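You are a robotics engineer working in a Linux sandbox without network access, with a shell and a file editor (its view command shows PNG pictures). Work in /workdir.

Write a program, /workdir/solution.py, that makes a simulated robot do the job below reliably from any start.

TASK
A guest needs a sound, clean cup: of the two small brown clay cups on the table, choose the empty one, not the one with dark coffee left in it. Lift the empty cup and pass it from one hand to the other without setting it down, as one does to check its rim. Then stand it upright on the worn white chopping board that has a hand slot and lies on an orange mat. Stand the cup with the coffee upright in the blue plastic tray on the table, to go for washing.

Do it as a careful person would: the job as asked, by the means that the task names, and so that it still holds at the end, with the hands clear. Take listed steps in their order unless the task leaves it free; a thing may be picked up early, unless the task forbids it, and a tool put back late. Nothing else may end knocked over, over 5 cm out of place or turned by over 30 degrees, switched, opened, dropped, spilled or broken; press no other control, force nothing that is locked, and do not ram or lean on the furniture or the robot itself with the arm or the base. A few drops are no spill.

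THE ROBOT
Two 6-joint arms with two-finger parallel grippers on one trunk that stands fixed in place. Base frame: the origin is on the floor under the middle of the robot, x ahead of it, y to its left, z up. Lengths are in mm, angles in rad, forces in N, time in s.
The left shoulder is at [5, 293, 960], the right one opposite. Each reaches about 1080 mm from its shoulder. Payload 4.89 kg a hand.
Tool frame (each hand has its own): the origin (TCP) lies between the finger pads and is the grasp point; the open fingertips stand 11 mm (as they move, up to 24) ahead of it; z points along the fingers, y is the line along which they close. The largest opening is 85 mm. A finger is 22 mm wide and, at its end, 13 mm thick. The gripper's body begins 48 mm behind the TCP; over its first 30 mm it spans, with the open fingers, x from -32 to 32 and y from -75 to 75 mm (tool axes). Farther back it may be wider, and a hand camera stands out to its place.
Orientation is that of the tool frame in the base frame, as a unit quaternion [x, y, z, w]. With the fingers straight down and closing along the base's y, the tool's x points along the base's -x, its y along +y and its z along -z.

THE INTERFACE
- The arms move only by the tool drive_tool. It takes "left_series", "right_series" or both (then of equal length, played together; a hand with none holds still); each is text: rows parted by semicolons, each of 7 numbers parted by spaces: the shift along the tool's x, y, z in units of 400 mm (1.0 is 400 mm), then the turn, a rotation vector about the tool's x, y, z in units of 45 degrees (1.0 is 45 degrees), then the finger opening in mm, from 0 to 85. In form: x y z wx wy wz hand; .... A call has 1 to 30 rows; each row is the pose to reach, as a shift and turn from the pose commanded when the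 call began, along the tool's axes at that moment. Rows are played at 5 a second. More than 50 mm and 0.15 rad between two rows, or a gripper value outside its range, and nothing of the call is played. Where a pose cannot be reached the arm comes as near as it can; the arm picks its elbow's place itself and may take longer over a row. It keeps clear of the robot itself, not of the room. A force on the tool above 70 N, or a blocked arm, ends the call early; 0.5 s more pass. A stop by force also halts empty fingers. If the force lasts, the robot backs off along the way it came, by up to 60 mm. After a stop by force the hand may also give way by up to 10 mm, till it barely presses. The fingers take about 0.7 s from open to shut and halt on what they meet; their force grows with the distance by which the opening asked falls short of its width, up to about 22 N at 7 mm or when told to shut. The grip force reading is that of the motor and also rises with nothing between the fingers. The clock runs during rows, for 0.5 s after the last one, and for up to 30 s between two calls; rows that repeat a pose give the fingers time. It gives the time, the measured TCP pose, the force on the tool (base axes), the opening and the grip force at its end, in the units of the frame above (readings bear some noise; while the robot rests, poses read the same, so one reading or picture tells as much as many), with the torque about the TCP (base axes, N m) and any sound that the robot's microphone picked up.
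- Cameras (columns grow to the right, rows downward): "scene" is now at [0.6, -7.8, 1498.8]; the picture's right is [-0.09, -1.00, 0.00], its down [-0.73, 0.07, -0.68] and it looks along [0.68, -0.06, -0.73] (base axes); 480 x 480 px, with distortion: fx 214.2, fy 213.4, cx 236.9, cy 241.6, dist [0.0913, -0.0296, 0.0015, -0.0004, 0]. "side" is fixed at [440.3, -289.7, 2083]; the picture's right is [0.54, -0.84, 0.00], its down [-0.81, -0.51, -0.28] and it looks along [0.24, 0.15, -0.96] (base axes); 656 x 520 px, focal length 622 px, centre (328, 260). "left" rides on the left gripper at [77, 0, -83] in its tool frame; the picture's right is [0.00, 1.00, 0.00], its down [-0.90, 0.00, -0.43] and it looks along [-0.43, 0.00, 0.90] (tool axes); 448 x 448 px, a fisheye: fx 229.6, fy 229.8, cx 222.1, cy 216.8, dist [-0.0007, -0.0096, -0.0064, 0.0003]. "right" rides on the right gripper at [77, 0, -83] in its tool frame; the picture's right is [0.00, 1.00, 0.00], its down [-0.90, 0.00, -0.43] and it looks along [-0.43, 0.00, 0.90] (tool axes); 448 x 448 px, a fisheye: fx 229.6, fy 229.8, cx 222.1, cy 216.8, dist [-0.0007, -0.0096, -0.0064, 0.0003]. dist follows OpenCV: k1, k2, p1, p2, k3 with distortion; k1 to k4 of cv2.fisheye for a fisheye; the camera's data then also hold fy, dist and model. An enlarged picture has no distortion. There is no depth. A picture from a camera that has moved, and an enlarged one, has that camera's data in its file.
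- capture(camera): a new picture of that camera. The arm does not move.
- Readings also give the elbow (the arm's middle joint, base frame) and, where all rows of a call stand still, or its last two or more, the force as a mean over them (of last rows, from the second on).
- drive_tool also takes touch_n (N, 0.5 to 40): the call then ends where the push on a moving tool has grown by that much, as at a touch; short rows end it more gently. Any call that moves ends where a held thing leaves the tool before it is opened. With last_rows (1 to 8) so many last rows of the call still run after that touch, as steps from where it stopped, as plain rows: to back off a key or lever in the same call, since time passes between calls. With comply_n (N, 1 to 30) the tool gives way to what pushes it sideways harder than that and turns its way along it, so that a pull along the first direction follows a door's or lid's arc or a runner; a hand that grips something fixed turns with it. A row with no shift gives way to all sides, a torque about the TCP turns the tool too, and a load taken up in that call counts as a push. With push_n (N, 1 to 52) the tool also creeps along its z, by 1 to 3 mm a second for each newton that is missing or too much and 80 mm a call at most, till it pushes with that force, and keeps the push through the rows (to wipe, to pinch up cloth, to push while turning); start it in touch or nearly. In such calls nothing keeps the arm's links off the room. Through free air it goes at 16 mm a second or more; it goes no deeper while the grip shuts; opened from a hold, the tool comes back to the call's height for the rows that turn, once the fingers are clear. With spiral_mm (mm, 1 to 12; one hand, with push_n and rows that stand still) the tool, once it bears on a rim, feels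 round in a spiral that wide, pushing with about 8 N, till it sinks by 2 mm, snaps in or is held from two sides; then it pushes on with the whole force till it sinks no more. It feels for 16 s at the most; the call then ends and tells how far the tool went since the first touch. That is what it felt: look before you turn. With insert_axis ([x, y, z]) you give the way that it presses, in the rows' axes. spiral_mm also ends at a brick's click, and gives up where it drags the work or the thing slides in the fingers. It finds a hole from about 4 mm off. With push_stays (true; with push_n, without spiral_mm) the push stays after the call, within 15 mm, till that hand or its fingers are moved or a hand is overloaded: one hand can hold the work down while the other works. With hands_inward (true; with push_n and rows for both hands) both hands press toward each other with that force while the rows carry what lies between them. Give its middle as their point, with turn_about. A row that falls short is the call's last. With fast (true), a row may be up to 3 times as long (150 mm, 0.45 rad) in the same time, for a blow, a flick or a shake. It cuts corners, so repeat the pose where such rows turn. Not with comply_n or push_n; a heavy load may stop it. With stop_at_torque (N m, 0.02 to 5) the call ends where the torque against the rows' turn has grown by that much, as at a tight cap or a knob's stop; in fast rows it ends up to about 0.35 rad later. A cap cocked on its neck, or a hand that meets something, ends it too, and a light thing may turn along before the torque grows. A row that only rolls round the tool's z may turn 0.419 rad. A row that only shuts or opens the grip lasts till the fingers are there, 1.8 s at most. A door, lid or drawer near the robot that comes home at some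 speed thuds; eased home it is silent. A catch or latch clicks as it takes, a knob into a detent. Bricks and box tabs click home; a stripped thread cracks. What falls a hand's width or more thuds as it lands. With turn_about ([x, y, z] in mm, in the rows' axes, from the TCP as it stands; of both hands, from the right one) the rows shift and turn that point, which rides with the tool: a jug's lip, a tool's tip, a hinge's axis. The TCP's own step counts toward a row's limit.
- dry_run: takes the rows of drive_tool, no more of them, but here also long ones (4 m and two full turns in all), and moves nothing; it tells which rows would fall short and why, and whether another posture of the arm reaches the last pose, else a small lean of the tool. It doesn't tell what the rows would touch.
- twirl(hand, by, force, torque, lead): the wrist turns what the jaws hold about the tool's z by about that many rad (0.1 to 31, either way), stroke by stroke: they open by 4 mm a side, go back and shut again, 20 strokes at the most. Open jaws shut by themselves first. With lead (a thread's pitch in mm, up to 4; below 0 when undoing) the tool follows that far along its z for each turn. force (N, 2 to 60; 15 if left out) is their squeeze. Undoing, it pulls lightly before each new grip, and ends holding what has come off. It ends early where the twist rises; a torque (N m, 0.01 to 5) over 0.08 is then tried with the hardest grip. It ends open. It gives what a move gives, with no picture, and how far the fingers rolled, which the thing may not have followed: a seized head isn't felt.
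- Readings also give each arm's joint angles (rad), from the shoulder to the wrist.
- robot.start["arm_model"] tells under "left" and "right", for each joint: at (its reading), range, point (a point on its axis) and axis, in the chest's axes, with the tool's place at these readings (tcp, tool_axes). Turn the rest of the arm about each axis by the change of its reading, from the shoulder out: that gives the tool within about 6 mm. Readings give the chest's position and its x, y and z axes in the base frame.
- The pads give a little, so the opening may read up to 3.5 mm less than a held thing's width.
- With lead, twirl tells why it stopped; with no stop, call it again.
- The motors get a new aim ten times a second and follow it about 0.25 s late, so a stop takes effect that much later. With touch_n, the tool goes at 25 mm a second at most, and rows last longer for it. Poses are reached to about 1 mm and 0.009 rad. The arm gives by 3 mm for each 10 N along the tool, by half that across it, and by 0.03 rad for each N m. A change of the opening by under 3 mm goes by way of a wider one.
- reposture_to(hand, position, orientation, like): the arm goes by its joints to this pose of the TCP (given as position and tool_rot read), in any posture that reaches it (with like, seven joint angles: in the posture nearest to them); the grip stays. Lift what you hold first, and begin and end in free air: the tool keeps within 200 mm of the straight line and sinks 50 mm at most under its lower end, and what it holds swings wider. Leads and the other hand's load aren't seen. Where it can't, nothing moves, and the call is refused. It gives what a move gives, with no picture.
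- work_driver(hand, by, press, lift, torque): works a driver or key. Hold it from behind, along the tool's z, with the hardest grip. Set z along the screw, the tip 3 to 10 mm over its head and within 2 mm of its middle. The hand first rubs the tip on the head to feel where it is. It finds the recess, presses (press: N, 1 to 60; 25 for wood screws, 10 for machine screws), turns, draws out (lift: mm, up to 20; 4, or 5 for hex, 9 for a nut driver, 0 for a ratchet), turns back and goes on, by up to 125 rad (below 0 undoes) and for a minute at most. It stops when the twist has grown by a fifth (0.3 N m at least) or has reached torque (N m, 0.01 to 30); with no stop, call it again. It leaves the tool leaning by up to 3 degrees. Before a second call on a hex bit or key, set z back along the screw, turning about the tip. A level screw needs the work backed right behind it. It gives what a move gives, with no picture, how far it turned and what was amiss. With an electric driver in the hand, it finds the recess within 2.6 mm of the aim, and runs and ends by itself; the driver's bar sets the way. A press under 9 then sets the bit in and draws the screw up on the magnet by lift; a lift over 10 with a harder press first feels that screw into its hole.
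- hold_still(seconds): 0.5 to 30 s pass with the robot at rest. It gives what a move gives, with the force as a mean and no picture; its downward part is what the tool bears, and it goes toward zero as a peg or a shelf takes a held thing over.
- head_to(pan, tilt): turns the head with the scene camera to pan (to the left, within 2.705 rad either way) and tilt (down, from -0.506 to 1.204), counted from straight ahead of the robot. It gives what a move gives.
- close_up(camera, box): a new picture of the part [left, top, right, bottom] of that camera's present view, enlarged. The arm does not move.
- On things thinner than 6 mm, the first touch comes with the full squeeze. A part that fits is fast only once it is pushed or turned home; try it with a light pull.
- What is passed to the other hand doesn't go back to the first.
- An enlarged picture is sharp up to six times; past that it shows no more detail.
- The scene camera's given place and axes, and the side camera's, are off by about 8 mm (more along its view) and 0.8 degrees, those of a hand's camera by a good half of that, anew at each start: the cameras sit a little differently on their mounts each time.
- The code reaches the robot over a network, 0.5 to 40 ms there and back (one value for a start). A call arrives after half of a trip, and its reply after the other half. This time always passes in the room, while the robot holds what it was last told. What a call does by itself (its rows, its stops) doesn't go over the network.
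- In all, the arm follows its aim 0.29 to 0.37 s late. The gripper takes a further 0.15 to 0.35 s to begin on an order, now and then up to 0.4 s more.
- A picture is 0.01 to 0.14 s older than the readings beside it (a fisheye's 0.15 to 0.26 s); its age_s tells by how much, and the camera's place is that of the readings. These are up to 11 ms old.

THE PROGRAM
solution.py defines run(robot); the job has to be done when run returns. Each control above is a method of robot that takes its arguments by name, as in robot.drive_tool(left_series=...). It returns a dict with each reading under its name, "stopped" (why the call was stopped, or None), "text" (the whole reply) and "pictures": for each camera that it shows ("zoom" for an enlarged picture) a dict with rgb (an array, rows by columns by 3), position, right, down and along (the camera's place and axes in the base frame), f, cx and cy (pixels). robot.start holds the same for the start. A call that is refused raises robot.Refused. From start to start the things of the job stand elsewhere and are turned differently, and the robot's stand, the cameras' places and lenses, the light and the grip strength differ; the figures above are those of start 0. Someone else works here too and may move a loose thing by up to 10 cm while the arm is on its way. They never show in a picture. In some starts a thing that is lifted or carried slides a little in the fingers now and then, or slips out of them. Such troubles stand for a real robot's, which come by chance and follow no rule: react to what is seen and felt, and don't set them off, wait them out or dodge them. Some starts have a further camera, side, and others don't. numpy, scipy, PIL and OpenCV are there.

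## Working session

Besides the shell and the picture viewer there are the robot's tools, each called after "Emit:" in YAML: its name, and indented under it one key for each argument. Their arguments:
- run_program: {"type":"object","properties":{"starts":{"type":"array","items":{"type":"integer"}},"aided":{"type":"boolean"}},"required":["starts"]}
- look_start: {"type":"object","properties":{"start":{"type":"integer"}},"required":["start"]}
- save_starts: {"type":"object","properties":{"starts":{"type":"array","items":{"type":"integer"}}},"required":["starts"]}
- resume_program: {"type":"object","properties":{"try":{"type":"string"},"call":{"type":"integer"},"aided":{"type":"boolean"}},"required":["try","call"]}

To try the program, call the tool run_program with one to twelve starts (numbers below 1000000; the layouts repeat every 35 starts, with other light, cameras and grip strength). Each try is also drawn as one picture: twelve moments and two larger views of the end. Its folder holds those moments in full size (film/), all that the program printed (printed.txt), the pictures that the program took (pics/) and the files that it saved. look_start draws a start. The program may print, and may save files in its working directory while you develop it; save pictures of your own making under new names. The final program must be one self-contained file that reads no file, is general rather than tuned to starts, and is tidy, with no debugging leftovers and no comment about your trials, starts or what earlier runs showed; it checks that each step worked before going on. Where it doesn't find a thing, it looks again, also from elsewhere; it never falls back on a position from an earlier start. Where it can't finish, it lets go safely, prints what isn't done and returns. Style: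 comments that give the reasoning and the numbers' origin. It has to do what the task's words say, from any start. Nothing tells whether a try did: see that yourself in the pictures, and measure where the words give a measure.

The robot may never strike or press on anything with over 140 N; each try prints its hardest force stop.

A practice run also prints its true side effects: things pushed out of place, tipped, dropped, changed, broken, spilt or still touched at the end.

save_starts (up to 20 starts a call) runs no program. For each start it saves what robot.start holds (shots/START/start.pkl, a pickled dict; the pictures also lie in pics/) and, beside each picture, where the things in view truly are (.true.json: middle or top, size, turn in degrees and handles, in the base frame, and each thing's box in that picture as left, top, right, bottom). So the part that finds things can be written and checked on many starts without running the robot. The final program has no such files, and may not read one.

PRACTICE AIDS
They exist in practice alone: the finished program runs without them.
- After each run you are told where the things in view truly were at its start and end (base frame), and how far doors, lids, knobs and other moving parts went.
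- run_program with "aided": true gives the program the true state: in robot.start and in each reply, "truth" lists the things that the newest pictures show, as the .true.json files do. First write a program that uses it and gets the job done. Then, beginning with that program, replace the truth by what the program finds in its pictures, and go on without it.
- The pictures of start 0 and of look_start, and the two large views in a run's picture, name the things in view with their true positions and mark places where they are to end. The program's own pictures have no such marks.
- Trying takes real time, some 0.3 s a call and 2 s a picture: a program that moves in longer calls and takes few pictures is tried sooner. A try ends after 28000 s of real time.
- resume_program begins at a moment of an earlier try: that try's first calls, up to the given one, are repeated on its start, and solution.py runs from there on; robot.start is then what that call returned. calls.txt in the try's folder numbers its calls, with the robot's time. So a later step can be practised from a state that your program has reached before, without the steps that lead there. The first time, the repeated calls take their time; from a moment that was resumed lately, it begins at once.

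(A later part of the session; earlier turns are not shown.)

```bash
cd /workdir; cp dev/main.py solution.py; md5sum solution.py; wc dev/main.py; cat dev/main.py | sed -n 1,420p
```

```text
9cf3fd725475023d294a3312a6d88814  solution.py
  842  5442 40485 dev/main.py
"""Pass the empty clay cup from hand to hand onto the board; stand the coffee cup in the tray.

The cups are wider (104 mm) than the grippers open (85 mm), so a hand pinches the wall: one
finger inside, one outside, leaning as the wall flares. Things are found by fitting outlines
of known size to the pictures. Lengths are in mm, angles in degrees, forces in N.
"""
import cv2
import numpy as np
from scipy.spatial.transform import Rotation

UP = np.array([0.0, 0.0, 1.0])
SIDE = {"left": 1, "right": -1}
EMPTY, COFFEE = "empty cup", "coffee cup"

# The table top, and the part of it (middle, half sizes) that the arms can work on.
TABLE_Z = 900.0
ZONE_MIDDLE, ZONE_HALF = np.array([700.0, 0.0]), np.array([280.0, 780.0])

# The cup, as measured in side and top views. Its lip is a round bead on a ring; the cup's
# frame sits in the middle of that ring, z up.
RING_R, BEAD = 48.3, 3.2
LIP_R, LIP_Z = RING_R + BEAD, 49.0
FOOT_R = 33.0
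WALL_LEAN = 20.0        # the wall's flare: pads leaning so hold the cup level
WALL_WIDTHS = (3, 13)   # grip readings on the wall: 6 to 9 thick, less the pads' give
COFFEE_DEPTH = 26.0     # the coffee's surface lies this far under the ring
# Lip scores, the share of the outline that fits: a cup shows over half of it even among
# fingers and shadows, while a wider clay plate can lend it one arc, about 0.4.
CUP_SEEN, CUP_SURE = 0.47, 0.56

# The pinch. The fingertips stand 24 ahead of the TCP when shut. They go as deep as they can,
# since a deep grip outlasts a slide: nearly the pad's 37 mm, but short of the coffee.
TIP = 24.0
DEPTH = {EMPTY: 32.0, COFFEE: 25.0}
LEAST_DEPTH = 11.0      # with less than this left, the cup is put down and gripped anew
MOST_TILT = 20.0        # likewise at this tilt; the coffee would reach the lip at 30
AJAR = 32.0             # leaves 12 of play on each side of the wall
HOVER = 25.0            # fingertips this far over the rim for the last look
# Two hands on opposite walls would meet at the knuckles. Swung this far about their
# closing axes, one back and one forward, they pass each other.
SWING = 18.0

# A cup that slips tips about the pinch till its foot, 80 away, lands: from 15 up that is 11
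# degrees, which spills nothing. So the cups travel this far over whatever is under them.
CLEARANCE = {EMPTY: 25.0, COFFEE: 15.0}
PASSING_HEIGHT = 65.0   # for the hand-over the cup is plainly in the air, over its own height
LEG = 110.0             # the grip is checked after about this much of the way

ROUNDS = 12             # three do the job; the rest are for setbacks


class Setback(Exception):
    """A step didn't work out; the hands are freed and the table is looked at again."""


# ---------------------------------------------------------------- geometry

class Pose:
    """A frame, or a stack of frames: origin p, axes as the columns of R."""

    def __init__(self, p, R=np.eye(3)):
        self.p, self.R = np.asarray(p, float), np.asarray(R, float)

    def __mul__(self, other):
        return Pose(self.p + (self.R @ other.p[..., None])[..., 0], self.R @ other.R)

    def inverse(self):
        back = np.swapaxes(self.R, -1, -2)
        return Pose(-(back @ self.p[..., None])[..., 0], back)

    def turn(self, vectors):
        """Rows of directions given in this frame, in the outer frame."""
        return vectors @ np.swapaxes(self.R, -1, -2)

    def place(self, points):
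        """Rows of points given in this frame, in the outer frame."""
        return self.turn(points) + self.p[..., None, :]

    def shifted(self, by):
        return Pose(self.p + by, self.R)

    def backed(self, by):
        """A tool pose drawn back along its fingers."""
        return self.shifted(-by * self.R[:, 2])

    def tilt(self):
        return np.degrees(np.arccos(np.clip(self.R[2, 2], -1, 1)))


def nudge(x):
    """The pose for a shift and a rotation vector (six numbers, or rows of six)."""
    x = np.asarray(x, float)
    return Pose(x[..., :3], Rotation.from_rotvec(x[..., 3:], degrees=True).as_matrix())


def unit(v):
    return v / (np.linalg.norm(v, axis=-1, keepdims=True) + 1e-9)


def heading(angle):
    angle = np.radians(angle)
    return np.stack([np.cos(angle), np.sin(angle), 0 * angle], axis=-1)


def circle(count):
    return heading(np.arange(count) * 360 / count)


def apart(a, b):
    """Distance as seen from above."""
    return np.linalg.norm(a[..., :2] - b[..., :2], axis=-1)


def eased(count):
    """Shares of a way for rows that start and end softly; two more rows let the arm settle."""
    return (1 - np.cos(np.pi * np.minimum(np.arange(1, count + 3) / count, 1))) / 2


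def pinch(hand, bearing, swing, depth):
    """The tool's pose in the cup's frame for a pinch of the wall at this bearing."""
    out, lean = heading(bearing), np.radians(WALL_LEAN)
    z = -(np.cos(lean) * UP + np.sin(lean) * out)
    y = SIDE[hand] * (np.cos(lean) * out - np.sin(lean) * UP)
    middle = RING_R * out + BEAD * UP + z * depth / 2
    # The swing turns about the middle of the gripped part, so the pads stay square on the wall.
    return (Pose(middle, np.column_stack([np.cross(y, z), y, z]))
            * nudge([0, 0, 0, 0, swing, 0])).backed(TIP - depth / 2)


def bearing_of(tool, cup):
    """Where on the cup the tool is, as a bearing in the cup's frame."""
    x, y, _ = (cup.inverse() * tool.backed(-TIP / 2)).p
    return np.degrees(np.arctan2(y, x))


def levelled(cup):
    """The cup's frame turned upright the shortest way."""
    return Pose(cup.p, Rotation.align_vectors([UP], [cup.R[:, 2]])[0].as_matrix() @ cup.R)


def downward(x, y, z):
    """Fingers straight down, the hand camera on the robot's side of them."""
    return Pose([x, y, z], np.diag([-1.0, 1.0, -1.0]))


def parked(hand):
    """250 over the table and out to the side: clear of all, and out of the scene camera's way."""
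    return downward(540, 540 * SIDE[hand], TABLE_Z + 250)


# ---------------------------------------------------------------- vision

class View:
    """A picture in which points of the base frame can be looked up."""

    def __init__(self, picture):
        self.lens = picture
        self.pose = Pose(picture["position"],
                         np.column_stack([picture[k] for k in ("right", "down", "along")]))
        self.rgb = np.asarray(picture["rgb"], np.float32)

    def pixels(self, points):
        """OpenCV's camera models; rays far outside the picture are held at its outside."""
        lens, k = self.lens, self.lens.get("dist")
        x, y, z = np.moveaxis((points - self.pose.p) @ self.pose.R, -1, 0)
        if lens.get("model") == "fisheye":
            r = np.hypot(x, y) + 1e-9
            angle = np.minimum(np.arctan2(r, z), 1.4)
            s = angle * np.polyval([*k[::-1], 1.0], angle ** 2) / r
            u, v = x * s, y * s
        else:
            u, v = (np.clip(w / np.maximum(z, 1e-3), -1.4, 1.4) for w in (x, y))
            if k is not None:
                r2 = u * u + v * v
                s = np.polyval([k[4], k[1], k[0], 1.0], r2)
                u, v = (u * s + 2 * k[2] * u * v + k[3] * (r2 + 2 * u * u),
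                        v * s + 2 * k[3] * u * v + k[2] * (r2 + 2 * v * v))
        return lens["cx"] + lens["f"] * u, lens["cy"] + lens.get("fy", lens["f"]) * v

    def colours(self, points):
        """The colours at rows of points; black outside the picture."""
        u, v = (np.atleast_2d(w).astype(np.float32) for w in self.pixels(points))
        return cv2.remap(self.rgb, u, v, cv2.INTER_LINEAR)


def ramp(value, zero_at, one_at):
    return np.clip((value - zero_at) / (one_at - zero_at), 0, 1)


def warmth(rgb):
    """Over 0.2 on wood and clay, near 0 on the board and on coffee, about -0.1 on the tray."""
    return (rgb[..., 0] - rgb[..., 2]) / (rgb.sum(-1) + 30)


def hue(rgb):
    """0 for red, 1 for yellow: clay has 0.3, the wood 0.4 to 0.55; grey is drawn toward 0.6.

    Neither shade nor a white highlight changes it, so the whole glazed cup reads alike.
    """
    r, g, b = np.moveaxis(rgb, -1, 0)
    grey = 0.02 * (r + g + b) + 1
    return np.clip((g - b + 0.6 * grey) / (np.maximum(r - b, 0) + grey), 0, 1)


def clayness(rgb):
    """1 on clay, with 0.06 of hue allowed for colour casts; 0 on wood, red things and grey."""
    return ramp(np.abs(hue(rgb) - 0.3), 0.11, 0.06) * ramp(warmth(rgb), 0.08, 0.14)


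def best_fit(score, reach, first=2000, rounds=16, count=200, keep=24):
    """The nudge within +-reach that scores best, by differential evolution.

    score(rows, coarse) rates many nudges at once. coarse falls from 1 to 0: edges are first
    sought in a wide band, which finds them from afar, then in a narrow one, which is exact.
    """
    rng = np.random.default_rng(0)
    x = rng.uniform(-1, 1, (first, 6)) * reach
    x[0] = 0
    for k in range(rounds):
        best = x[np.argsort(-score(x, max(0.0, 1 - k / (rounds - 6))))[:keep]]
        a, b, c = best[rng.integers(keep, size=(3, count))]
        bred = (a + best[0]) / 2 if k > 3 else a
        bred = bred + rng.uniform(0.3, 1.0, (count, 1)) * (b - c)
        bred += rng.normal(size=bred.shape) * reach * 0.04 * 0.78 ** k
        x = np.vstack([best, np.clip(bred, -reach, reach)])
    return best[0]


def mount_error(view, tool):
    """How a hand camera really sits, and the fit's score, from its view of the open fingers.

    The pads' outline is known in the tool frame (22 wide, 6.5 thick, tips 11 ahead of the
    TCP, 85 apart) and shows dark against the table, whose glare eats 1 mm of the tips.
    """
    w = 42.6
    corners = np.array([(-11, w, -20), (-11, w, 10), (10, w, 10), (10, w + 6.5, 10), (10, w + 6.5, 3)])
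    points = np.vstack([a + np.linspace(0.15, 0.85, 7)[:, None] * (b - a)
                        for a, b in zip(corners[:-1], corners[1:])])
    out = np.repeat([(-0.7, -0.7, 0), (0, -1, 0), (0.7, 0, 0.7), (0, 1, 0)], 7, axis=0)
    points, out = (np.vstack([v, v * [1, -1, 1]]) for v in (points, out))
    reach = np.array([10, 10, 20, 1, 1, 1.0])   # over three times the stated mounting errors

    def score(x, coarse):
        seen_as, gap = view.pose * nudge(x).inverse() * view.pose.inverse() * tool, 0.6 + 2.5 * coarse
        dark, light = (view.colours(seen_as.place(points + s * gap * out)).max(-1) for s in (-1, 1))
        return np.tanh((light - dark) / 120).mean(-1) - 0.02 * ((x / reach) ** 2).sum(-1)

    x = best_fit(score, reach)
    return nudge(x), score(x[None], 0.3)[0]


def lip_score(view, cups, gap, out):
    """0 to 1 for each cup: how much of its lip's outline lies on an edge with clay inside.

    out holds the directions of the ring's points to use; gap is the band's half width.
    """
    ring = cups.place(RING_R * out)
    ray = unit(ring - view.pose.p)
    across = unit(np.cross(ray, cups.turn(np.cross(UP, out))))
    along = np.cross(ray, across)
    inner, outer, ahead, behind = (view.colours(ring + BEAD * across + gap * step)
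                                   for step in (-across, across, along, -along))
    # Against the table the hue changes, against the cup's own wall only the shade. Each is
    # counted in units of about twice the wood's grain.
    change = np.abs(inner - outer).sum(-1)
    edge = np.hypot((hue(outer) - hue(inner)) / 0.09, change / (inner + outer + 10).sum(-1) / 0.43)
    # An edge that crosses the outline is something else's, and so is that of a black finger.
    edge *= ramp(np.abs(ahead - behind).sum(-1) / (change + 10), 1, 0)
    return (clayness(inner) * ramp(outer.max(-1), 25, 55) * np.tanh(edge)).mean(-1)


def fit_cup(views, guess, reach, pivot=None, pull=0.0, out=circle(64)):
    """The cup's pose and score. The guess is nudged in the pivot's frame, and pulls back."""
    reach, pivot = np.array(reach, float), pivot or guess
    local = pivot.inverse() * guess
    # The narrowest band is 1.3 pixels, but no less than the hand-made lip is out of round.
    fine = [max(1.1, 1.3 * np.linalg.norm(v.pose.p - guess.p) / v.lens["f"]) for v in views]

    def match(x, coarse):
        cups = pivot * nudge(x) * local
        return np.mean([lip_score(v, cups, gap + 5 * coarse, out) for v, gap in zip(views, fine)], axis=0)

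    x = best_fit(lambda x, coarse: match(x, coarse) - pull * ((x / (reach + 1e-6)) ** 2).sum(-1),
                 reach, first=1500 if reach[3:].any() else 300)
    return pivot * nudge(x) * local, match(x[None], 0.3)[0]


def cup_candidates(view, middle, half, most):
    """The likeliest places of standing cups in an area, best first."""
    grid = np.mgrid[-half[0]:half[0]:6.0, -half[1]:half[1]:6.0].reshape(2, -1).T + middle[:2]
    grid = np.column_stack([grid, np.full(len(grid), TABLE_Z + LIP_Z + 3)])
    score = np.concatenate([lip_score(view, Pose(part), 6.0, circle(32))
                            for part in np.array_split(grid, len(grid) // 4000 + 1)])
    found = []
    while len(found) < most and score.max() > 0.25:
        found.append(grid[score.argmax()])
        score[apart(grid, found[-1]) < 1.5 * LIP_R] = 0
    return found


def kind_of(view, cup):
    """Which cup it is, by the spot where coffee would lie; None if the near wall hides that."""
    spots = np.vstack([r * circle(24) for r in (8, 16, 24, 30)]) - COFFEE_DEPTH * UP
    eye = (cup.inverse() * Pose(view.pose.p)).p
    at_lip = spots + (eye - spots) * COFFEE_DEPTH / (COFFEE_DEPTH + eye[2])
    spots = spots[np.linalg.norm(at_lip, axis=1) < 38]      # 7 inside the cup's mouth
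    if len(spots) < 15:
        return None
    # Red less blue: shaded clay keeps 0.6 of the lip's, coffee 0.1, be it black or mirroring
    # grey. A dark finger may cover half of the spot, hence a percentile over the median.
    spot, lip = (view.colours(cup.place(p))[0] @ [1, 0, -1] for p in (spots, RING_R * circle(48)))
    return EMPTY if np.percentile(spot, 60) > 0.38 * np.median(lip) else COFFEE


class Stand:
    """A rectangular thing that a cup is to stand on or in."""

    def __init__(self, name, size, edge_height, floor_height, warmths):
        self.name, self.half, self.warmths = name, np.array(size) / 2, warmths
        self.edge_z, self.floor_z = TABLE_Z + edge_height, TABLE_Z + floor_height
        self.pose = None

    def margin(self, points):
        """How far points lie inside the outline; below 0 outside."""
        return np.min(self.half - np.abs((points - self.pose.p) @ self.pose.R)[..., :2], axis=-1)

    def fit(self, view, guess, reach, warmths):
        """The pose and score of the outline: own colour inside it, wood outside.

        Dark and clay-coloured points (hands, cups, the floor) count neither way.
        """
        t = np.linspace(-0.9, 0.9, 10)
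        edge = np.array([(s, v, 0) for s in (-1, 1) for v in t] + [(v, s, 0) for s in (-1, 1) for v in t])
        out = np.trunc(edge)
        edge = edge * [*self.half, 0]
        fill = np.vstack([edge[::2] * 0.7, edge[1::4] * 0.3])

        def evidence(points):
            rgb = view.colours(points)
            warm, lit = warmth(rgb), rgb.max(-1) > 100
            own, wood = (warm > warmths[0]) & (warm < warmths[1]), (warm > 0.2) & (hue(rgb) > 0.39)
            return (lit * (1.0 * own - wood)).mean(-1)

        def score(x, coarse):
            poses, gap = guess * nudge(x), 5 + 25 * coarse
            return (evidence(poses.place(edge - gap * out)) + evidence(poses.place(fill))
                    - evidence(poses.place(edge + gap * out))) / 3

        x = best_fit(score, np.array(reach, float), first=4000 if max(reach) > 20 else 300)
        return guess * nudge(x), score(x[None], 0.3)[0]

    def search(self, view):
        """Look for it, by its own colour, all over the work zone; over half of it must fit."""
        middle = Pose([*ZONE_MIDDLE, self.edge_z])
        pose, score = self.fit(view, middle, [*ZONE_HALF, 0, 0, 0, 90], self.warmths)
        if score > 0.5:
            self.pose = pose
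        return score > 0.5

    def follow(self, view, gain):
        """Find it near its last place, with a hand camera; True if it is in view.

        The last place is given up for one that scores more by the gain. Close to, the camera
        bleaches the tray, so all that is pale counts as its own colour.
        """
        pale = (-1.0, 0.15)
        stay = self.fit(view, self.pose, [8, 8, 0, 0, 0, 1], pale)[1]
        pose, score = self.fit(view, self.pose, [130, 130, 0, 0, 0, 40], pale)
        if score > max(stay + gain, 0.35):
            self.pose = pose
        return max(score, stay) > 0.25


# ---------------------------------------------------------------- the robot

class Rig:
    """The robot's arms and cameras, in poses of the base frame."""

    def __init__(self, robot):
        self.robot, self.reading = robot, robot.start
        self.opening = dict.fromkeys(SIDE, 85.0)
        self.mount = {}

    def tool(self, hand):
        return Pose(self.reading[hand + "_position"],
                    Rotation.from_quat(self.reading[hand + "_tool_rot"]).as_matrix())

    def width(self, hand):
        return self.reading[hand + "_grip_width"]

    def holds(self, hand):
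        return self.opening[hand] == 0 and self.width(hand) > WALL_WIDTHS[0]

    def way(self, hand, goal):
        """The shift and rotation vector (rad) from the tool to goals, in the tool's axes."""
        step = self.tool(hand).inverse() * goal
        return np.concatenate([step.p, Rotation.from_matrix(step.R).as_rotvec()], axis=-1)

    def series(self, rows):
        """For each hand its rows of ways, as the robot's text."""
        units = np.repeat([400, np.pi / 4], 3)
        return {hand + "_series": ";".join(" ".join(f"{v:.5f}" for v in [*way / units, self.opening[hand]])
                                           for way in ways) for hand, ways in rows.items()}

    def drive(self, rows, **options):
        self.reading = self.robot.drive_tool(**self.series(rows), **options)
        return self.reading["stopped"]

    def play(self, rows):
        stopped = self.drive(rows)
        if stopped:
            raise Setback(f"a move was stopped ({stopped})")

    def reaches(self, hand, goal):
        rows = {hand: np.outer([0.25, 0.5, 0.75, 1], self.way(hand, goal))}
        return "every row is in reach" in self.robot.dry_run(**self.series(rows))["text"]

    def move(self, goals, speed=140.0, within=8.0):
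        """Go straight to the goals and stand still for the next picture."""
        for _ in range(4):
```

```bash
cd /workdir; sed -n 420,842p dev/main.py
```

```text
        for _ in range(4):
            ways = {hand: self.way(hand, goal) for hand, goal in goals.items()}
            # Rows play at 5 a second. Easing makes the longest 1.6 times the mean, so a mean of
            # 28 mm or 0.085 rad stays under the limits; what 28 rows can't cover is left over.
            need = max(max(np.linalg.norm(w[:3]) / (speed / 5), np.linalg.norm(w[3:]) / 0.085)
                       for w in ways.values())
            shares = eased(int(np.clip(np.ceil(need), 2, 28))) * 28 / max(need, 28)
            self.play({hand: np.outer(shares, way) for hand, way in ways.items()})
            left = [self.way(hand, goal) for hand, goal in goals.items()]
            miss = max(max(np.linalg.norm(w[:3]), 100 * np.linalg.norm(w[3:])) for w in left)
            if miss < within:
                return
        if miss > 8:
            raise Setback(f"a pose was missed by {miss:.0f} mm")

    def feel(self, hand, goal, speed, force):
        """Creep to the goal; True if a touch (or the loss of the load) ended the move."""
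        way = self.way(hand, goal)
        need = max(np.linalg.norm(way[:3]) / (speed / 5), np.linalg.norm(way[3:]) / 0.05)
        count = int(np.clip(np.ceil(need), 2, 28))
        shares = np.minimum(np.arange(1, count + 2) / count, 1)
        return bool(self.drive({hand: np.outer(shares, way)}, touch_n=force))

    def fingers(self, hand, opening):
        """Six still rows cover the gripper's delay (0.75 s at most) and most of its stroke."""
        self.opening[hand] = opening
        self.drive({hand: np.zeros((6, 6))})

    def view(self, camera):
        view = View(self.robot.capture(camera=camera)["pictures"][camera])
        if camera in self.mount:
            view.pose = view.pose * self.mount[camera]
        return view

    def enlarged(self, scene, point):
        """A close-up from the scene camera of about 260 mm round a point."""
        u, v = scene.pixels(point)
        half = 130 * scene.lens["f"] / np.linalg.norm(point - scene.pose.p)
        u, v = np.clip([u, v], half, np.array(scene.rgb.shape[1::-1]) - half - 1)
        box = [int(u - half), int(v - half), int(u + half), int(v + half)]
        return View(self.robot.close_up(camera="scene", box=box)["pictures"]["zoom"])


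# ---------------------------------------------------------------- the job

class Job:
    def __init__(self, robot):
        self.rig = Rig(robot)
        # Sizes, the heights of the outline and of the floor over the table, the range of warmth.
        self.board = Stand("chopping board", (450, 270), 11, 11, (-0.035, 0.15))
        self.tray = Stand("tray", (310, 290), 29, 4, (-1.0, -0.035))
        self.goal = {EMPTY: self.board, COFFEE: self.tray}
        self.cups = {}      # where each cup was last seen standing
        self.held = {}      # for each hand that holds a cup: the cup's pose in the tool frame
        self.passed = False
        self.todo = [EMPTY, COFFEE]

    # ---- the table

    def floor_under(self, point):
        """The height of what a cup stands on there."""
        return max([TABLE_Z] + [s.floor_z for s in self.goal.values() if s.pose and s.margin(point) > 0])

    def standing(self, point):
        return Pose([*point[:2], self.floor_under(point) + LIP_Z])

    def ground(self, kind, points):
        """The height of the tallest thing that this cup would meet over each point."""
        near = FOOT_R + 22      # twice the error of a fitted outline, added to the foot
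        z = np.full(len(points), TABLE_Z)
        for stand in self.goal.values():
            margin = stand.margin(points)
            # The tray's wall, rim and rounded foot together, is 15 wide.
            z = np.maximum(z, np.select([margin > near + 15, margin > -near], [stand.floor_z, stand.edge_z]))
        for other in (cup for k, cup in self.cups.items() if k != kind):
            z = np.maximum(z, (apart(points, other.p) < 2 * LIP_R + 12) * (other.p[2] + BEAD))
        return z

    def arrived(self, kind):
        """Whether the cup stands upright and wholly inside its goal, clear of the tray's wall."""
        cup = self.cups.get(kind)
        return (cup is not None and (kind == COFFEE or self.passed) and cup.tilt() < 8
                and self.goal[kind].margin(cup.p) > LIP_R + 20)

    # ---- looking

    def calibrate(self):
        """Correct the hand cameras, which sit up to 12 mm off, by the view of their fingers."""
        rig, shots = self.rig, {hand: [] for hand in SIDE}
        # Something dark behind a finger spoils the fit (0.75 when clear); elsewhere it is gone.
        for shift in ([0, 0, 0], [60, 0, 0], [60, -120, 0]):
            hands = [hand for hand in SIDE if hand not in rig.mount]
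            if not hands:
                return
            rig.move({h: parked(h).shifted(np.multiply(shift, [1, SIDE[h], 1])) for h in hands})
            for hand in hands:
                shots[hand].append(mount_error(rig.view(hand), rig.tool(hand)))
                error, score = max(shots[hand], key=lambda shot: shot[1])
                if score > 0.62 or len(shots[hand]) == 3:
                    rig.mount[hand] = error

    def identify(self, view, point):
        """(score, kind, pose) of the cup at rest near a point."""
        guess, eye = self.standing(point), view.pose.p
        # The camera's errors shift the cup along the line of sight by up to 6% from afar.
        distance = np.linalg.norm(guess.p - eye)
        sight = Pose(guess.p, Rotation.align_vectors([guess.p - eye], [UP])[0].as_matrix())
        cup, score = fit_cup([view], guess, [14, 14, 0.06 * distance, 0, 0, 0], sight, 0.01)
        if score < CUP_SURE and any(abs(s.margin(point)) < LIP_R for s in self.goal.values() if s.pose):
            # A cup that slipped may lean on the tray's wall or the board's edge.
            leaning, better = fit_cup([view], guess, [25, 25, 20, 28, 28, 0], pull=0.01)
            if better > max(score + 0.15, CUP_SURE):
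                return better, kind_of(view, leaning), leaning
        ray = cup.p - eye
        return score, kind_of(view, cup), Pose(eye + ray * (guess.p[2] - eye[2]) / ray[2])

    def survey(self):
        """Find the board, the tray and the cups; in doubt, look again from elsewhere."""
        rig, stands, best, seen_at = self.rig, list(self.goal.values()), {}, {}

        def lacking(least):
            return ([stand.name for stand in stands if stand not in seen_at]
                    + [kind for kind in self.goal if best.get(kind, [0])[0] < least])

        def look(view, middle, half, enlarge):
            for stand in [s for s in stands if s not in seen_at and s.search(view)]:
                seen_at[stand] = stand.pose.p
            for point in cup_candidates(view, middle, half, 5):
                if lacking(CUP_SURE):
                    score, kind, cup = self.identify(rig.enlarged(view, point) if enlarge else view, point)
                    if kind and score > best.get(kind, [CUP_SEEN])[0]:
                        best[kind] = score, cup, enlarge

        rig.move({hand: parked(hand) for hand in SIDE})
        for pan in (0.0, 0.4, -0.4):
            if lacking(CUP_SURE):
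                rig.reading = rig.robot.head_to(pan=pan, tilt=0.7)      # 0.7 rad centres the table
                look(rig.view("scene"), ZONE_MIDDLE, ZONE_HALF, True)
        for hand in SIDE:
            for y in (120, 400):
                if lacking(CUP_SURE):
                    rig.move({hand: downward(620, y * SIDE[hand], TABLE_Z + 280)})
                    look(rig.view(hand), rig.tool(hand).p, (280, 300), False)
            if apart(rig.tool(hand).p, parked(hand).p) > 20:
                rig.move({hand: parked(hand)})
        if lacking(CUP_SEEN):
            raise Setback("not found: " + ", ".join(lacking(CUP_SEEN)))

        # At a slant and from a metre away, the scene camera's 0.8 degrees shift places by tens
        # of mm. The parked hands look straight down on board and tray from a third as far, and
        # their two corrections give that of the cups between them.
        stands.sort(key=lambda stand: stand.pose.p[1])
        for hand, stand in zip(("right", "left"), stands):
            stand.follow(rig.view(hand), 0.0)
        right, left = (stand.pose.p - seen_at[stand] for stand in stands)
        for kind, (_, cup, from_afar) in best.items():
            share = ramp(cup.p[1], *(seen_at[stand][1] for stand in stands))
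            self.cups[kind] = cup.shifted(from_afar * (right + share * (left - right)))

    def sight(self, hand, kind):
        """Find a standing cup with the hand camera: it may be moved by 100, and misjudged by 25."""
        view, last, found = self.rig.view(hand), self.cups[kind].p, []
        for point in cup_candidates(view, last, (125, 125), 3):
            score, seen, cup = self.identify(view, point)
            if seen == kind and score > CUP_SEEN and apart(cup.p, last) < 125:
                # Seen from low down, a plate further off can pass for a cup, so nearness counts too.
                found.append((score - apart(cup.p, last) / 600, cup))
        if found:
            self.cups[kind] = max(found, key=lambda match: match[0])[1]
        return bool(found)

    def check_grip(self, hand, views):
        """Measure how the cup sits in the hand now; gives its pose in the base frame."""
        if not self.rig.holds(hand):
            raise Setback(f"the cup is no longer in the {hand} hand")
        tool = self.rig.tool(hand)
        # Leave out the part of the lip that the fingers hide; else the fit shrinks away from it.
        x, y, _ = self.held[hand].place(RING_R * circle(64)).T
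        options = dict(pivot=tool.backed(-TIP / 2), out=circle(64)[(x > 18) | (np.abs(y) > 60)], pull=0.05)
        # Between the pads it can slide (tool x, z), swivel (about y) and sag (about x). A fit
        # is good to 5 mm, so the known pose is only given up for a clearly better one.
        cup = tool * self.held[hand]
        stay = fit_cup(views, cup, [3, 3, 4, 2, 2, 0], **options)[1]
        moved, score = fit_cup(views, cup, [14, 3, 28, 30, 35, 0], **options)
        if max(score, stay) < 0.35:
            raise Setback(f"the cup in the {hand} hand can't be made out")
        if score > stay + 0.05:
            cup, self.held[hand] = moved, tool.inverse() * moved
        tips = cup.inverse() * tool.backed(-TIP)
        if BEAD - tips.p[2] < LEAST_DEPTH or cup.tilt() > MOST_TILT:
            raise Setback(f"the cup has slid too far in the {hand} hand")
        return cup

    # ---- handling

    def choose_pinch(self, hand, kind, swing):
        """A pinch that has room and is in reach. The far side, where tall things stand, is never used.

        The empty cup is best taken near the hand's own side, where the hand-over needs it; the
        coffee cup from the robot's side, which keeps the wrist farthest from what is behind it.
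        """
        cup, liked = self.cups[kind], 120 if kind == EMPTY else 180

        def cost(angle):
            # The outer finger and its knuckle reach 135 from the cup's axis at a cup's height,
            # 25 to each side; the fingertip comes down near the table 65 from the axis.
            finger = cup.p + np.outer([55, 75, 95, 115, 135], heading(SIDE[hand] * angle))
            crowding = sum(max(0, LIP_R + 45 - apart(finger, other.p).min())
                           for k, other in self.cups.items() if k != kind)
            crowding += max(0, 30 - np.abs(self.tray.margin(finger[:2])).min())
            return crowding + abs(angle - liked) / 10

        for angle in sorted(range(75, 226, 15), key=cost):
            grip = pinch(hand, SIDE[hand] * angle, swing, DEPTH[kind])
            if self.rig.reaches(hand, cup * grip):
                return grip
        raise Setback(f"the {kind} is out of the {hand} hand's reach")

    def approach(self, hand, kind, swing):
        """Hover over the wall till two looks agree: someone may be moving the cup."""
        rig, hover = self.rig, DEPTH[kind] + HOVER
        rig.opening[hand] = AJAR
        grip, chosen_at = self.choose_pinch(hand, kind, swing), self.cups[kind].p
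        back = hover + 60
        for _ in range(9):
            before = self.cups[kind]
            rig.move({hand: (before * grip).backed(back)})
            if not self.sight(hand, kind):
                if back > hover + 100:
                    break
                back += 60      # a wider view, in which the fingers hide less
                continue
            cup = self.cups[kind]
            if back == hover and apart(cup.p, before.p) < 4:
                return cup, grip
            back = hover
            if apart(cup.p, chosen_at) > 30:
                grip, chosen_at = self.choose_pinch(hand, kind, swing), cup.p
                back = hover + 40   # the hand may have to swing round to another side
        raise Setback(f"the {hand} camera found no {kind} at rest")

    def take(self, hand, cup, grip):
        """From the hover pose, lower the fingers astride the wall and shut them."""
        rig = self.rig
        if rig.feel(hand, cup * grip, 20.0, 2.0) and np.linalg.norm(rig.way(hand, cup * grip)[:3]) > 5:
            raise Setback(f"the {hand} fingers met something on the way down")
        rig.move({hand: cup * grip}, within=2.0)
        rig.fingers(hand, 0.0)
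        if not WALL_WIDTHS[0] < rig.width(hand) < WALL_WIDTHS[1]:
            raise Setback(f"the {hand} fingers missed the cup's wall")
        self.held[hand] = rig.tool(hand).inverse() * cup

    def hold_at(self, hand, point, turn=0.0, speed=60.0):
        """Bring the held cup's frame to a point, level and turned by this much."""
        cup = levelled(self.rig.tool(hand) * self.held[hand])
        there = Pose(point, nudge([0, 0, 0, 0, 0, turn]).R @ cup.R)
        self.rig.move({hand: there * self.held[hand].inverse()}, speed)

    def pick(self, hand, kind, swing, height):
        """Pinch the cup and lift it this far over all that is near."""
        cup, grip = self.approach(hand, kind, swing)
        self.take(hand, cup, grip)
        self.hold_at(hand, [*cup.p[:2], self.ground(kind, cup.p[None])[0] + height + LIP_Z], speed=50.0)
        self.check_grip(hand, [self.rig.view(hand)])

    def meeting_place(self):
        """The nearest spot that both hands reach well, over the table and off the coffee cup."""
        start = self.cups[EMPTY].p
        # No nearer to the robot than the cup or the board's middle, so surely over the table.
        near = min(start[0], self.board.pose.p[0] - 40, 670)
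        spots = [np.array([x, y, TABLE_Z + PASSING_HEIGHT + LIP_Z])
                 for x in np.linspace(near, 680, 4) for y in range(-60, 61, 20)]
        return min(spots, key=lambda s: apart(s, start) + 3 * max(0, 170 - apart(s, self.cups[COFFEE].p)))

    def hand_over(self, giver, taker):
        """The taker pinches the opposite wall; only then does the giver let go."""
        rig, hover, place = self.rig, DEPTH[EMPTY] + HOVER, self.meeting_place()
        cup = rig.tool(giver) * self.held[giver]
        turn = 90 * SIDE[giver] - bearing_of(rig.tool(giver), Pose(cup.p))
        self.hold_at(giver, place, (turn + 180) % 360 - 180, 90.0)
        if self.check_grip(giver, [rig.view(giver)]).tilt() > 5:
            self.hold_at(giver, place)

        rig.opening[taker] = AJAR
        cup = rig.tool(giver) * self.held[giver]
        for back in (hover + 25, hover, hover, hover, hover):
            grip = pinch(taker, bearing_of(rig.tool(giver), cup) + 180, SWING, DEPTH[EMPTY])
            aimed = cup * grip
            rig.move({taker: aimed.backed(back)})
            cup = self.check_grip(giver, [rig.view(giver), rig.view(taker)])
            if back == hover and np.linalg.norm((cup * grip).p - aimed.p) < 4:
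                break
        else:
            raise Setback("the cup doesn't stay still in the hand")
        self.take(taker, cup, grip)
        self.check_grip(taker, [rig.view(taker), rig.view(giver)])

        rig.fingers(giver, AJAR)
        self.passed = rig.holds(taker)
        self.withdraw(giver)
        rig.move({giver: parked(giver)})

    def leg(self, hand, kind, to):
        """Carry the cup toward a point, low over the ground, and stop where that is flat."""
        rig = self.rig
        cup = rig.tool(hand) * self.held[hand]
        length = apart(cup.p, to)
        along = np.linspace(0, length, int(length / 5) + 2)
        points = cup.p + np.outer(along / length, [*(to - cup.p)[:2], 0])
        # Up and down go at 45 degrees, which keeps the flaring wall clear as well as the foot.
        ground = self.ground(kind, points)
        rise = np.max(ground - np.abs(along[:, None] - along), axis=1)
        flat = rise == [self.floor_under(point) for point in points]
        # Stop before each climb too: a cup that has sagged would catch on the obstacle.
        stops = flat & ((along > LEG) | (along > 25) & ~np.append(flat[1:], True))
        end = along[stops].min(initial=length)
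        heights = np.maximum(rise + CLEARANCE[kind] + LIP_Z, cup.p[2] - along)
        if heights[0] > cup.p[2] + 5 or cup.tilt() > 4:
            self.hold_at(hand, [*cup.p[:2], heights[0]])
            cup = rig.tool(hand) * self.held[hand]

        # 14 mm a row is 70 mm/s; eased, that tilts the coffee by under 3 degrees.
        at = end * eased(int(np.clip(np.ceil(end / 14), 5, 28)))
        path = np.column_stack([np.interp(at, along, v) for v in (*points.T[:2], heights)])
        tools = Pose(path, np.repeat([cup.R], len(path), axis=0)) * self.held[hand].inverse()
        rig.play({hand: rig.way(hand, tools)})

    def lower(self, hand):
        """Set the held cup down where it is; True once it bears on something."""
        rig = self.rig
        cup = rig.tool(hand) * self.held[hand]
        down = Pose(self.standing(cup.p).p, levelled(cup).R) * self.held[hand].inverse()
        # A slide may bring the foot down sooner than reckoned, so all of it goes by touch:
        # 3 N is about the cup's weight. The last part is slow, and reaches 20 too far.
        if rig.tool(hand).p[2] > down.p[2] + 30 and rig.feel(hand, down.shifted(12 * UP), 25.0, 3.0):
            return True
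        return rig.feel(hand, down.shifted(-20 * UP), 10.0, 3.0)

    def withdraw(self, hand):
        """Draw the open fingers out along the wall, to 45 over the rim."""
        self.held.pop(hand, None)
        self.rig.move({hand: self.rig.tool(hand).backed(DEPTH[EMPTY] + 45)}, 60.0)

    def deliver(self, hand, kind):
        """Stand the held cup in the middle of its goal, which may be moved meanwhile."""
        rig, stand = self.rig, self.goal[kind]
        for _ in range(14):
            view = rig.view(hand)
            cup = self.check_grip(hand, [view])
            in_view, to = stand.follow(view, 0.1), stand.pose.p
            if apart(cup.p, to) < 25:
                break
            # Tall things stand beyond the goals, so a cup that is far out is first drawn back.
            far_out = cup.p[0] > to[0] + 60 and stand.margin(cup.p) < -LIP_R
            self.leg(hand, kind, np.array([to[0] + 30, *cup.p[1:]]) if far_out else to)
        else:
            in_view = False
        if not in_view:
            raise Setback(f"the {stand.name} isn't under the {kind}")
        if not self.lower(hand):
            raise Setback(f"the {kind} didn't touch down")
        self.cups[kind] = self.standing((rig.tool(hand) * self.held[hand]).p)
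        rig.fingers(hand, AJAR)
        self.withdraw(hand)
        if not (self.sight(hand, kind) and self.arrived(kind)):
            raise Setback(f"the {kind} doesn't stand on the {stand.name}")

    def free_hands(self):
        """After a setback: draw empty hands out, then set down what is still held."""
        rig = self.rig
        rig.reading = rig.robot.hold_still(seconds=1.0)     # till a sliding cup has come to rest
        # Of two hands on the cup, the one that had it first has the proven grip.
        keeper = next((hand for hand in self.held if rig.holds(hand)), None)
        for hand in sorted(SIDE, key=lambda h: h == keeper):
            if hand == keeper:
                self.lower(hand)
            if rig.tool(hand).p[2] < TABLE_Z + 200:
                rig.fingers(hand, AJAR)
                self.withdraw(hand)

    # ---- the steps in order

    def serve(self, kind):
        """Get one cup from where it stands to its goal."""
        # The hand on the board's side ends with the empty cup. The other starts with it.
        giver, taker = sorted(SIDE, key=lambda h: SIDE[h] * (self.board.pose.p - self.tray.pose.p)[1])
        hand = taker if kind == EMPTY else giver
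        if kind == EMPTY and not self.passed:
            self.pick(giver, kind, -SWING, PASSING_HEIGHT)
            self.hand_over(giver, taker)
        else:       # once passed, the empty cup stays with the second hand
            self.pick(hand, kind, 0.0, CLEARANCE[kind])
        self.deliver(hand, kind)
        self.todo.remove(kind)

    def work(self):
        """Each round looks at the table and does the first step that isn't done."""
        troubles, tangled = (Setback, self.rig.robot.Refused), False
        for rounds_left in range(ROUNDS, -1, -1):
            try:
                if tangled:
                    self.free_hands()
                    tangled = False
                self.calibrate()
                self.survey()
                self.todo = [kind for kind in (EMPTY, COFFEE) if not self.arrived(kind)]
                if not (self.todo and rounds_left):
                    return
                self.serve(self.todo[0])
            except troubles as trouble:
                print("Setback:", trouble)
                tangled = True


def run(robot):
    job = Job(robot)
    job.work()
    if not job.passed:
        print("Not done: the empty cup wasn't passed from hand to hand.")
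    for kind in job.todo:
        print(f"Not done: the {kind} isn't known to stand on the {job.goal[kind].name}.")
    if not job.todo:
        print("Done.")
```

```bash
cd /workdir; cat dev/debug.py; echo ------; cat dev/inject.py; echo -----; cat dev/lg.py; ls runs | tail -30
```

```text
# ================= development wrapper (not part of the final program)
import pickle, sys, functools, traceback
np.set_printoptions(precision=1, suppress=True, linewidth=220)
_log = None; _S = {'n': 0, 'truth': [], 'job': None, 'things': {}}
def L(*a): print(*a, file=_log, flush=True)
def _cups(): return [t for t in _S['truth'] if 'cup' in t['name'] and 'centre' in t]
def _err(cup):
    c = _cups()
    if not c: return ''
    mid = cup.p - 23 * cup.R[:, 2]
    t = min(c, key=lambda t: np.linalg.norm(np.array(t['centre']) - mid))
    return f"err {mid - np.array(t['centre'])} tilt {cup.tilt():.1f}/{t['tilt']}"
class _Robot:
    def __init__(s, r): s.r = r; s.start = r.start; s.Refused = r.Refused; s.last = r.start
    def __getattr__(s, name):
        def call(**kw):
            out = getattr(s.r, name)(**kw); _S['n'] += 1
            if out.get('truth'): _S['truth'] = out['truth']
            if name in ('capture', 'close_up'):
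                cam, p = next(iter(out['pictures'].items())); job = _S['job']
                where = [f.name for f in traceback.extract_stack() if f.name in ('calibrate','survey','approach','pick','hand_over','deliver','take','sight')]
                pickle.dump((p, {**{k: v for k, v in s.last.items() if k not in ('pictures', 'arm_model')}, 'truth': _S['truth'], 'cam': cam, 'where': where,
                    'mount': {h: (m.p, m.R) for h, m in job.rig.mount.items()}, 'held': {h: (m.p, m.R) for h, m in job.held.items()},
                    'cups': {h: m.p for h, m in job.cups.items()}}), open(f"p{_S['n']:03d}_{cam}.pkl", 'wb'))
            elif 'time' in out:
                s.last = out
                hs = [h for h in SIDE if h + '_series' in kw]
                snd = [l for l in out['text'].split('\n') if 'sound' in l or 'heard' in l or 'microphone' in l]
                L(f"    #{_S['n']} t{out['time']}", ' '.join(f"{h[0]}{np.array(out[h+'_position']).round().astype(int)} w{out[h+'_grip_width']} g{out[h+'_finger_force']:.0f} F{np.array(out[h+'_force'])}" for h in hs),
                  ' '.join(f"{[int(x) for x in t['centre']]}t{t['tilt']}" for t in _cups()), 'touch' if 'touch_n' in kw else '', str(out['stopped'] or '')[:90], snd or '')
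            return out
        return call
def _wrap(owner, name, after):
    f = owner[name] if isinstance(owner, dict) else getattr(owner, name)
    @functools.wraps(f)
    def g(*a, **k):
        r = f(*a, **k); after(r, *a); return r
    if isinstance(owner, dict): owner[name] = g
    else: setattr(owner, name, g)
def _enter(name):
    f = getattr(Job, name)
    def g(self, *a, **k):
        _S['job'] = self; L('>', name, *[x for x in a if isinstance(x, (str, float))])
        try: return f(self, *a, **k)
        except Setback as e: L('!!', name, e); raise
    setattr(Job, name, g)
for _n in ('survey', 'pick', 'take', 'hand_over', 'deliver', 'lower', 'free_hands', 'work'): _enter(_n)
_wrap(globals(), 'mount_error', lambda r, *a: L('  mount', r[0].p, 'q%.2f' % r[1]))
_Q = []
_wrap(globals(), 'fit_cup', lambda r, *a: _Q.append('%.2f' % r[1]))
_wrap(Job, 'identify', lambda r, *a: L('  id', r[1], r[2].p, _err(r[2]), 'q%.2f' % r[0]))
_wrap(Job, 'survey', lambda r, s: L('  surveyed', [(k, _err(c)) for k, c in s.cups.items()]))
def _stand(r, s, *a):
    t = [np.array(t.get('centre', t.get('top'))) for t in _S['truth'] if s.name in t['name']]
    L('  stand', s.name, r[0].p, 'err', (r[0].p - t[0])[:2] if t else '', 'q%.2f' % r[1], *a)
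_fit = Stand.fit
def _f(s, *a):
    r = _fit(s, *a); _Q.append('%.2f' % r[1]); return r
Stand.fit = _f
_wrap(Stand, 'follow', lambda r, s, *a: _stand((s.pose, float(_Q[-1])), s, _Q[-2]))
_wrap(Stand, 'search', lambda r, s, *a: s.pose and _stand((s.pose, float(_Q[-1])), s, 'search'))
_cg = Job.check_grip
def _g(s, h, v):
    try: return _cg(s, h, v)
    finally:
        c = s.rig.tool(h) * s.held[h]; L('  grip', h, len(v), _err(c), 'depth %.0f' % (BEAD - (c.inverse() * s.rig.tool(h).backed(-TIP)).p[2]), _Q[-2:])
Job.check_grip = _g
_wrap(Job, 'choose_pinch', lambda r, s, *a: L('  bearing %.0f' % bearing_of(r, Pose([0, 0, 0]))))
_run = run
def run(robot):
    global _log
    _log = open('log.txt', 'w'); _S['truth'] = robot.start.get('truth') or []
    L('grip', robot.start['left_finger_force'], 'cams', list(robot.start['pictures']))
    _run(_Robot(robot))
------

# ================= fault injection (development only)
_F = {'mode': None, 'done': False}
def _drop(rig, hand):
    _F['done'] = True; L('## inject', _F['mode'], hand)
    rig.reading = rig.robot.drive_tool(**{hand + '_series': ';'.join(f'0 0 0 0 0 0 {w}' for w in (16, 16, 16, 0, 0, 0))})
def _armed(m): return _F['mode'] == m and not _F['done']
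def _in(n): return any(f.name == n for f in traceback.extract_stack())
_take0 = Job.take
def _take(s, hand, *a):
    if _armed('A') and _in('hand_over'): _drop(s.rig, 'right')
    return _take0(s, hand, *a)
Job.take = _take
_wd0 = Job.withdraw
def _wd(s, hand):
    if _armed('C') and _in('hand_over'): _drop(s.rig, 'left')
    return _wd0(s, hand)
Job.withdraw = _wd
_ser0 = Rig.series
def _ser(rig, rows):
    out = _ser0(rig, rows); job = _S['job']
    for mode, hand, stand, off in (('D', 'left', 'board', 0), ('E', 'right', 'tray', 0), ('F', 'right', 'tray', 25), ('G', 'right', 'tray', -20)):
        if _armed(mode) and _in('leg') and not _in('hold_at') and hand in rows:
            cups = (rig.tool(hand) * Pose(rows[hand][:, :3]) * job.held[hand]).p
            m = getattr(job, stand).margin(cups) - off
            if m[0] < 0 < m[-1]:
                i = int(np.argmin(abs(m))); r = out[hand + '_series'].split(';')
                for j in range(max(i - 1, 0), min(i + 2, len(r))): r[j] = ' '.join(r[j].split()[:6] + ['16'])
                out[hand + '_series'] = ';'.join(r); _F['done'] = True; L('## inject', mode, i, len(r))
    return out
Rig.series = _ser
_run2 = run
def run(robot):
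    x = int([t for t in robot.start['truth'] if 'cup' in t['name']][0]['centre'][0])
    _F['mode'] = MODES.get(x); print('inject', _F['mode'])
    _run2(robot)
-----
import sys,re,glob
# short digest of a run's log
for r in sys.argv[1:]:
    for d in sorted(glob.glob(r)):
        L=open(d+'/log.txt').read().split('\n'); print('==',d,[l for l in L if l.startswith('    #')][-1].split()[:2])
        ids=[l for l in L if l.startswith('  id')]; 
        def err(l): return [float(x) for x in re.search(r'err \[([^\]]*)\]',l).group(1).split()] if 'err [' in l else [0,0,0]
        t=[float(l.split('q')[-1]) for l in ids if sum(x*x for x in err(l))<55**2]; f=[float(l.split('q')[-1]) for l in ids if sum(x*x for x in err(l))>=55**2]
        g=[l for l in L if l.startswith('  grip ')]
        print('  true q',sorted(t)[:3],'false q',sorted(f)[-2:],'grip err max %.0f'%max([sum(x*x for x in err(l))**.5 for l in g] or [0]),'min depth',min([int(re.search(r'depth (-?\d+)',l).group(1)) for l in g] or [0]),
          'max tilt',max([int(x) for l in L if l.startswith('    #') for x in re.findall(r'\]t(\d+)',l)] or [0]),'stand err %.0f'%max([sum(x*x for x in err(l))**.5 for l in L if l.startswith('  stand') and 'search' not in l] or [0]))
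        for l in L:
            if l.startswith('!!') or 'sound' in l: print('  ',l[:170])
016_start44
016_start45
016_start46
017_start23
017_start25
017_start46
017_start47
017_start48
017_start49
018_start13
018_start14
018_start18
018_start19
018_start21
018_start9
019_start1050
019_start10517
019_start11570
019_start12630
019_start2101
019_start3152
019_start4203
019_start5254
019_start6305
019_start7356
019_start8408
019_start9462
020_start1050
021_start1050
022_start1050
```

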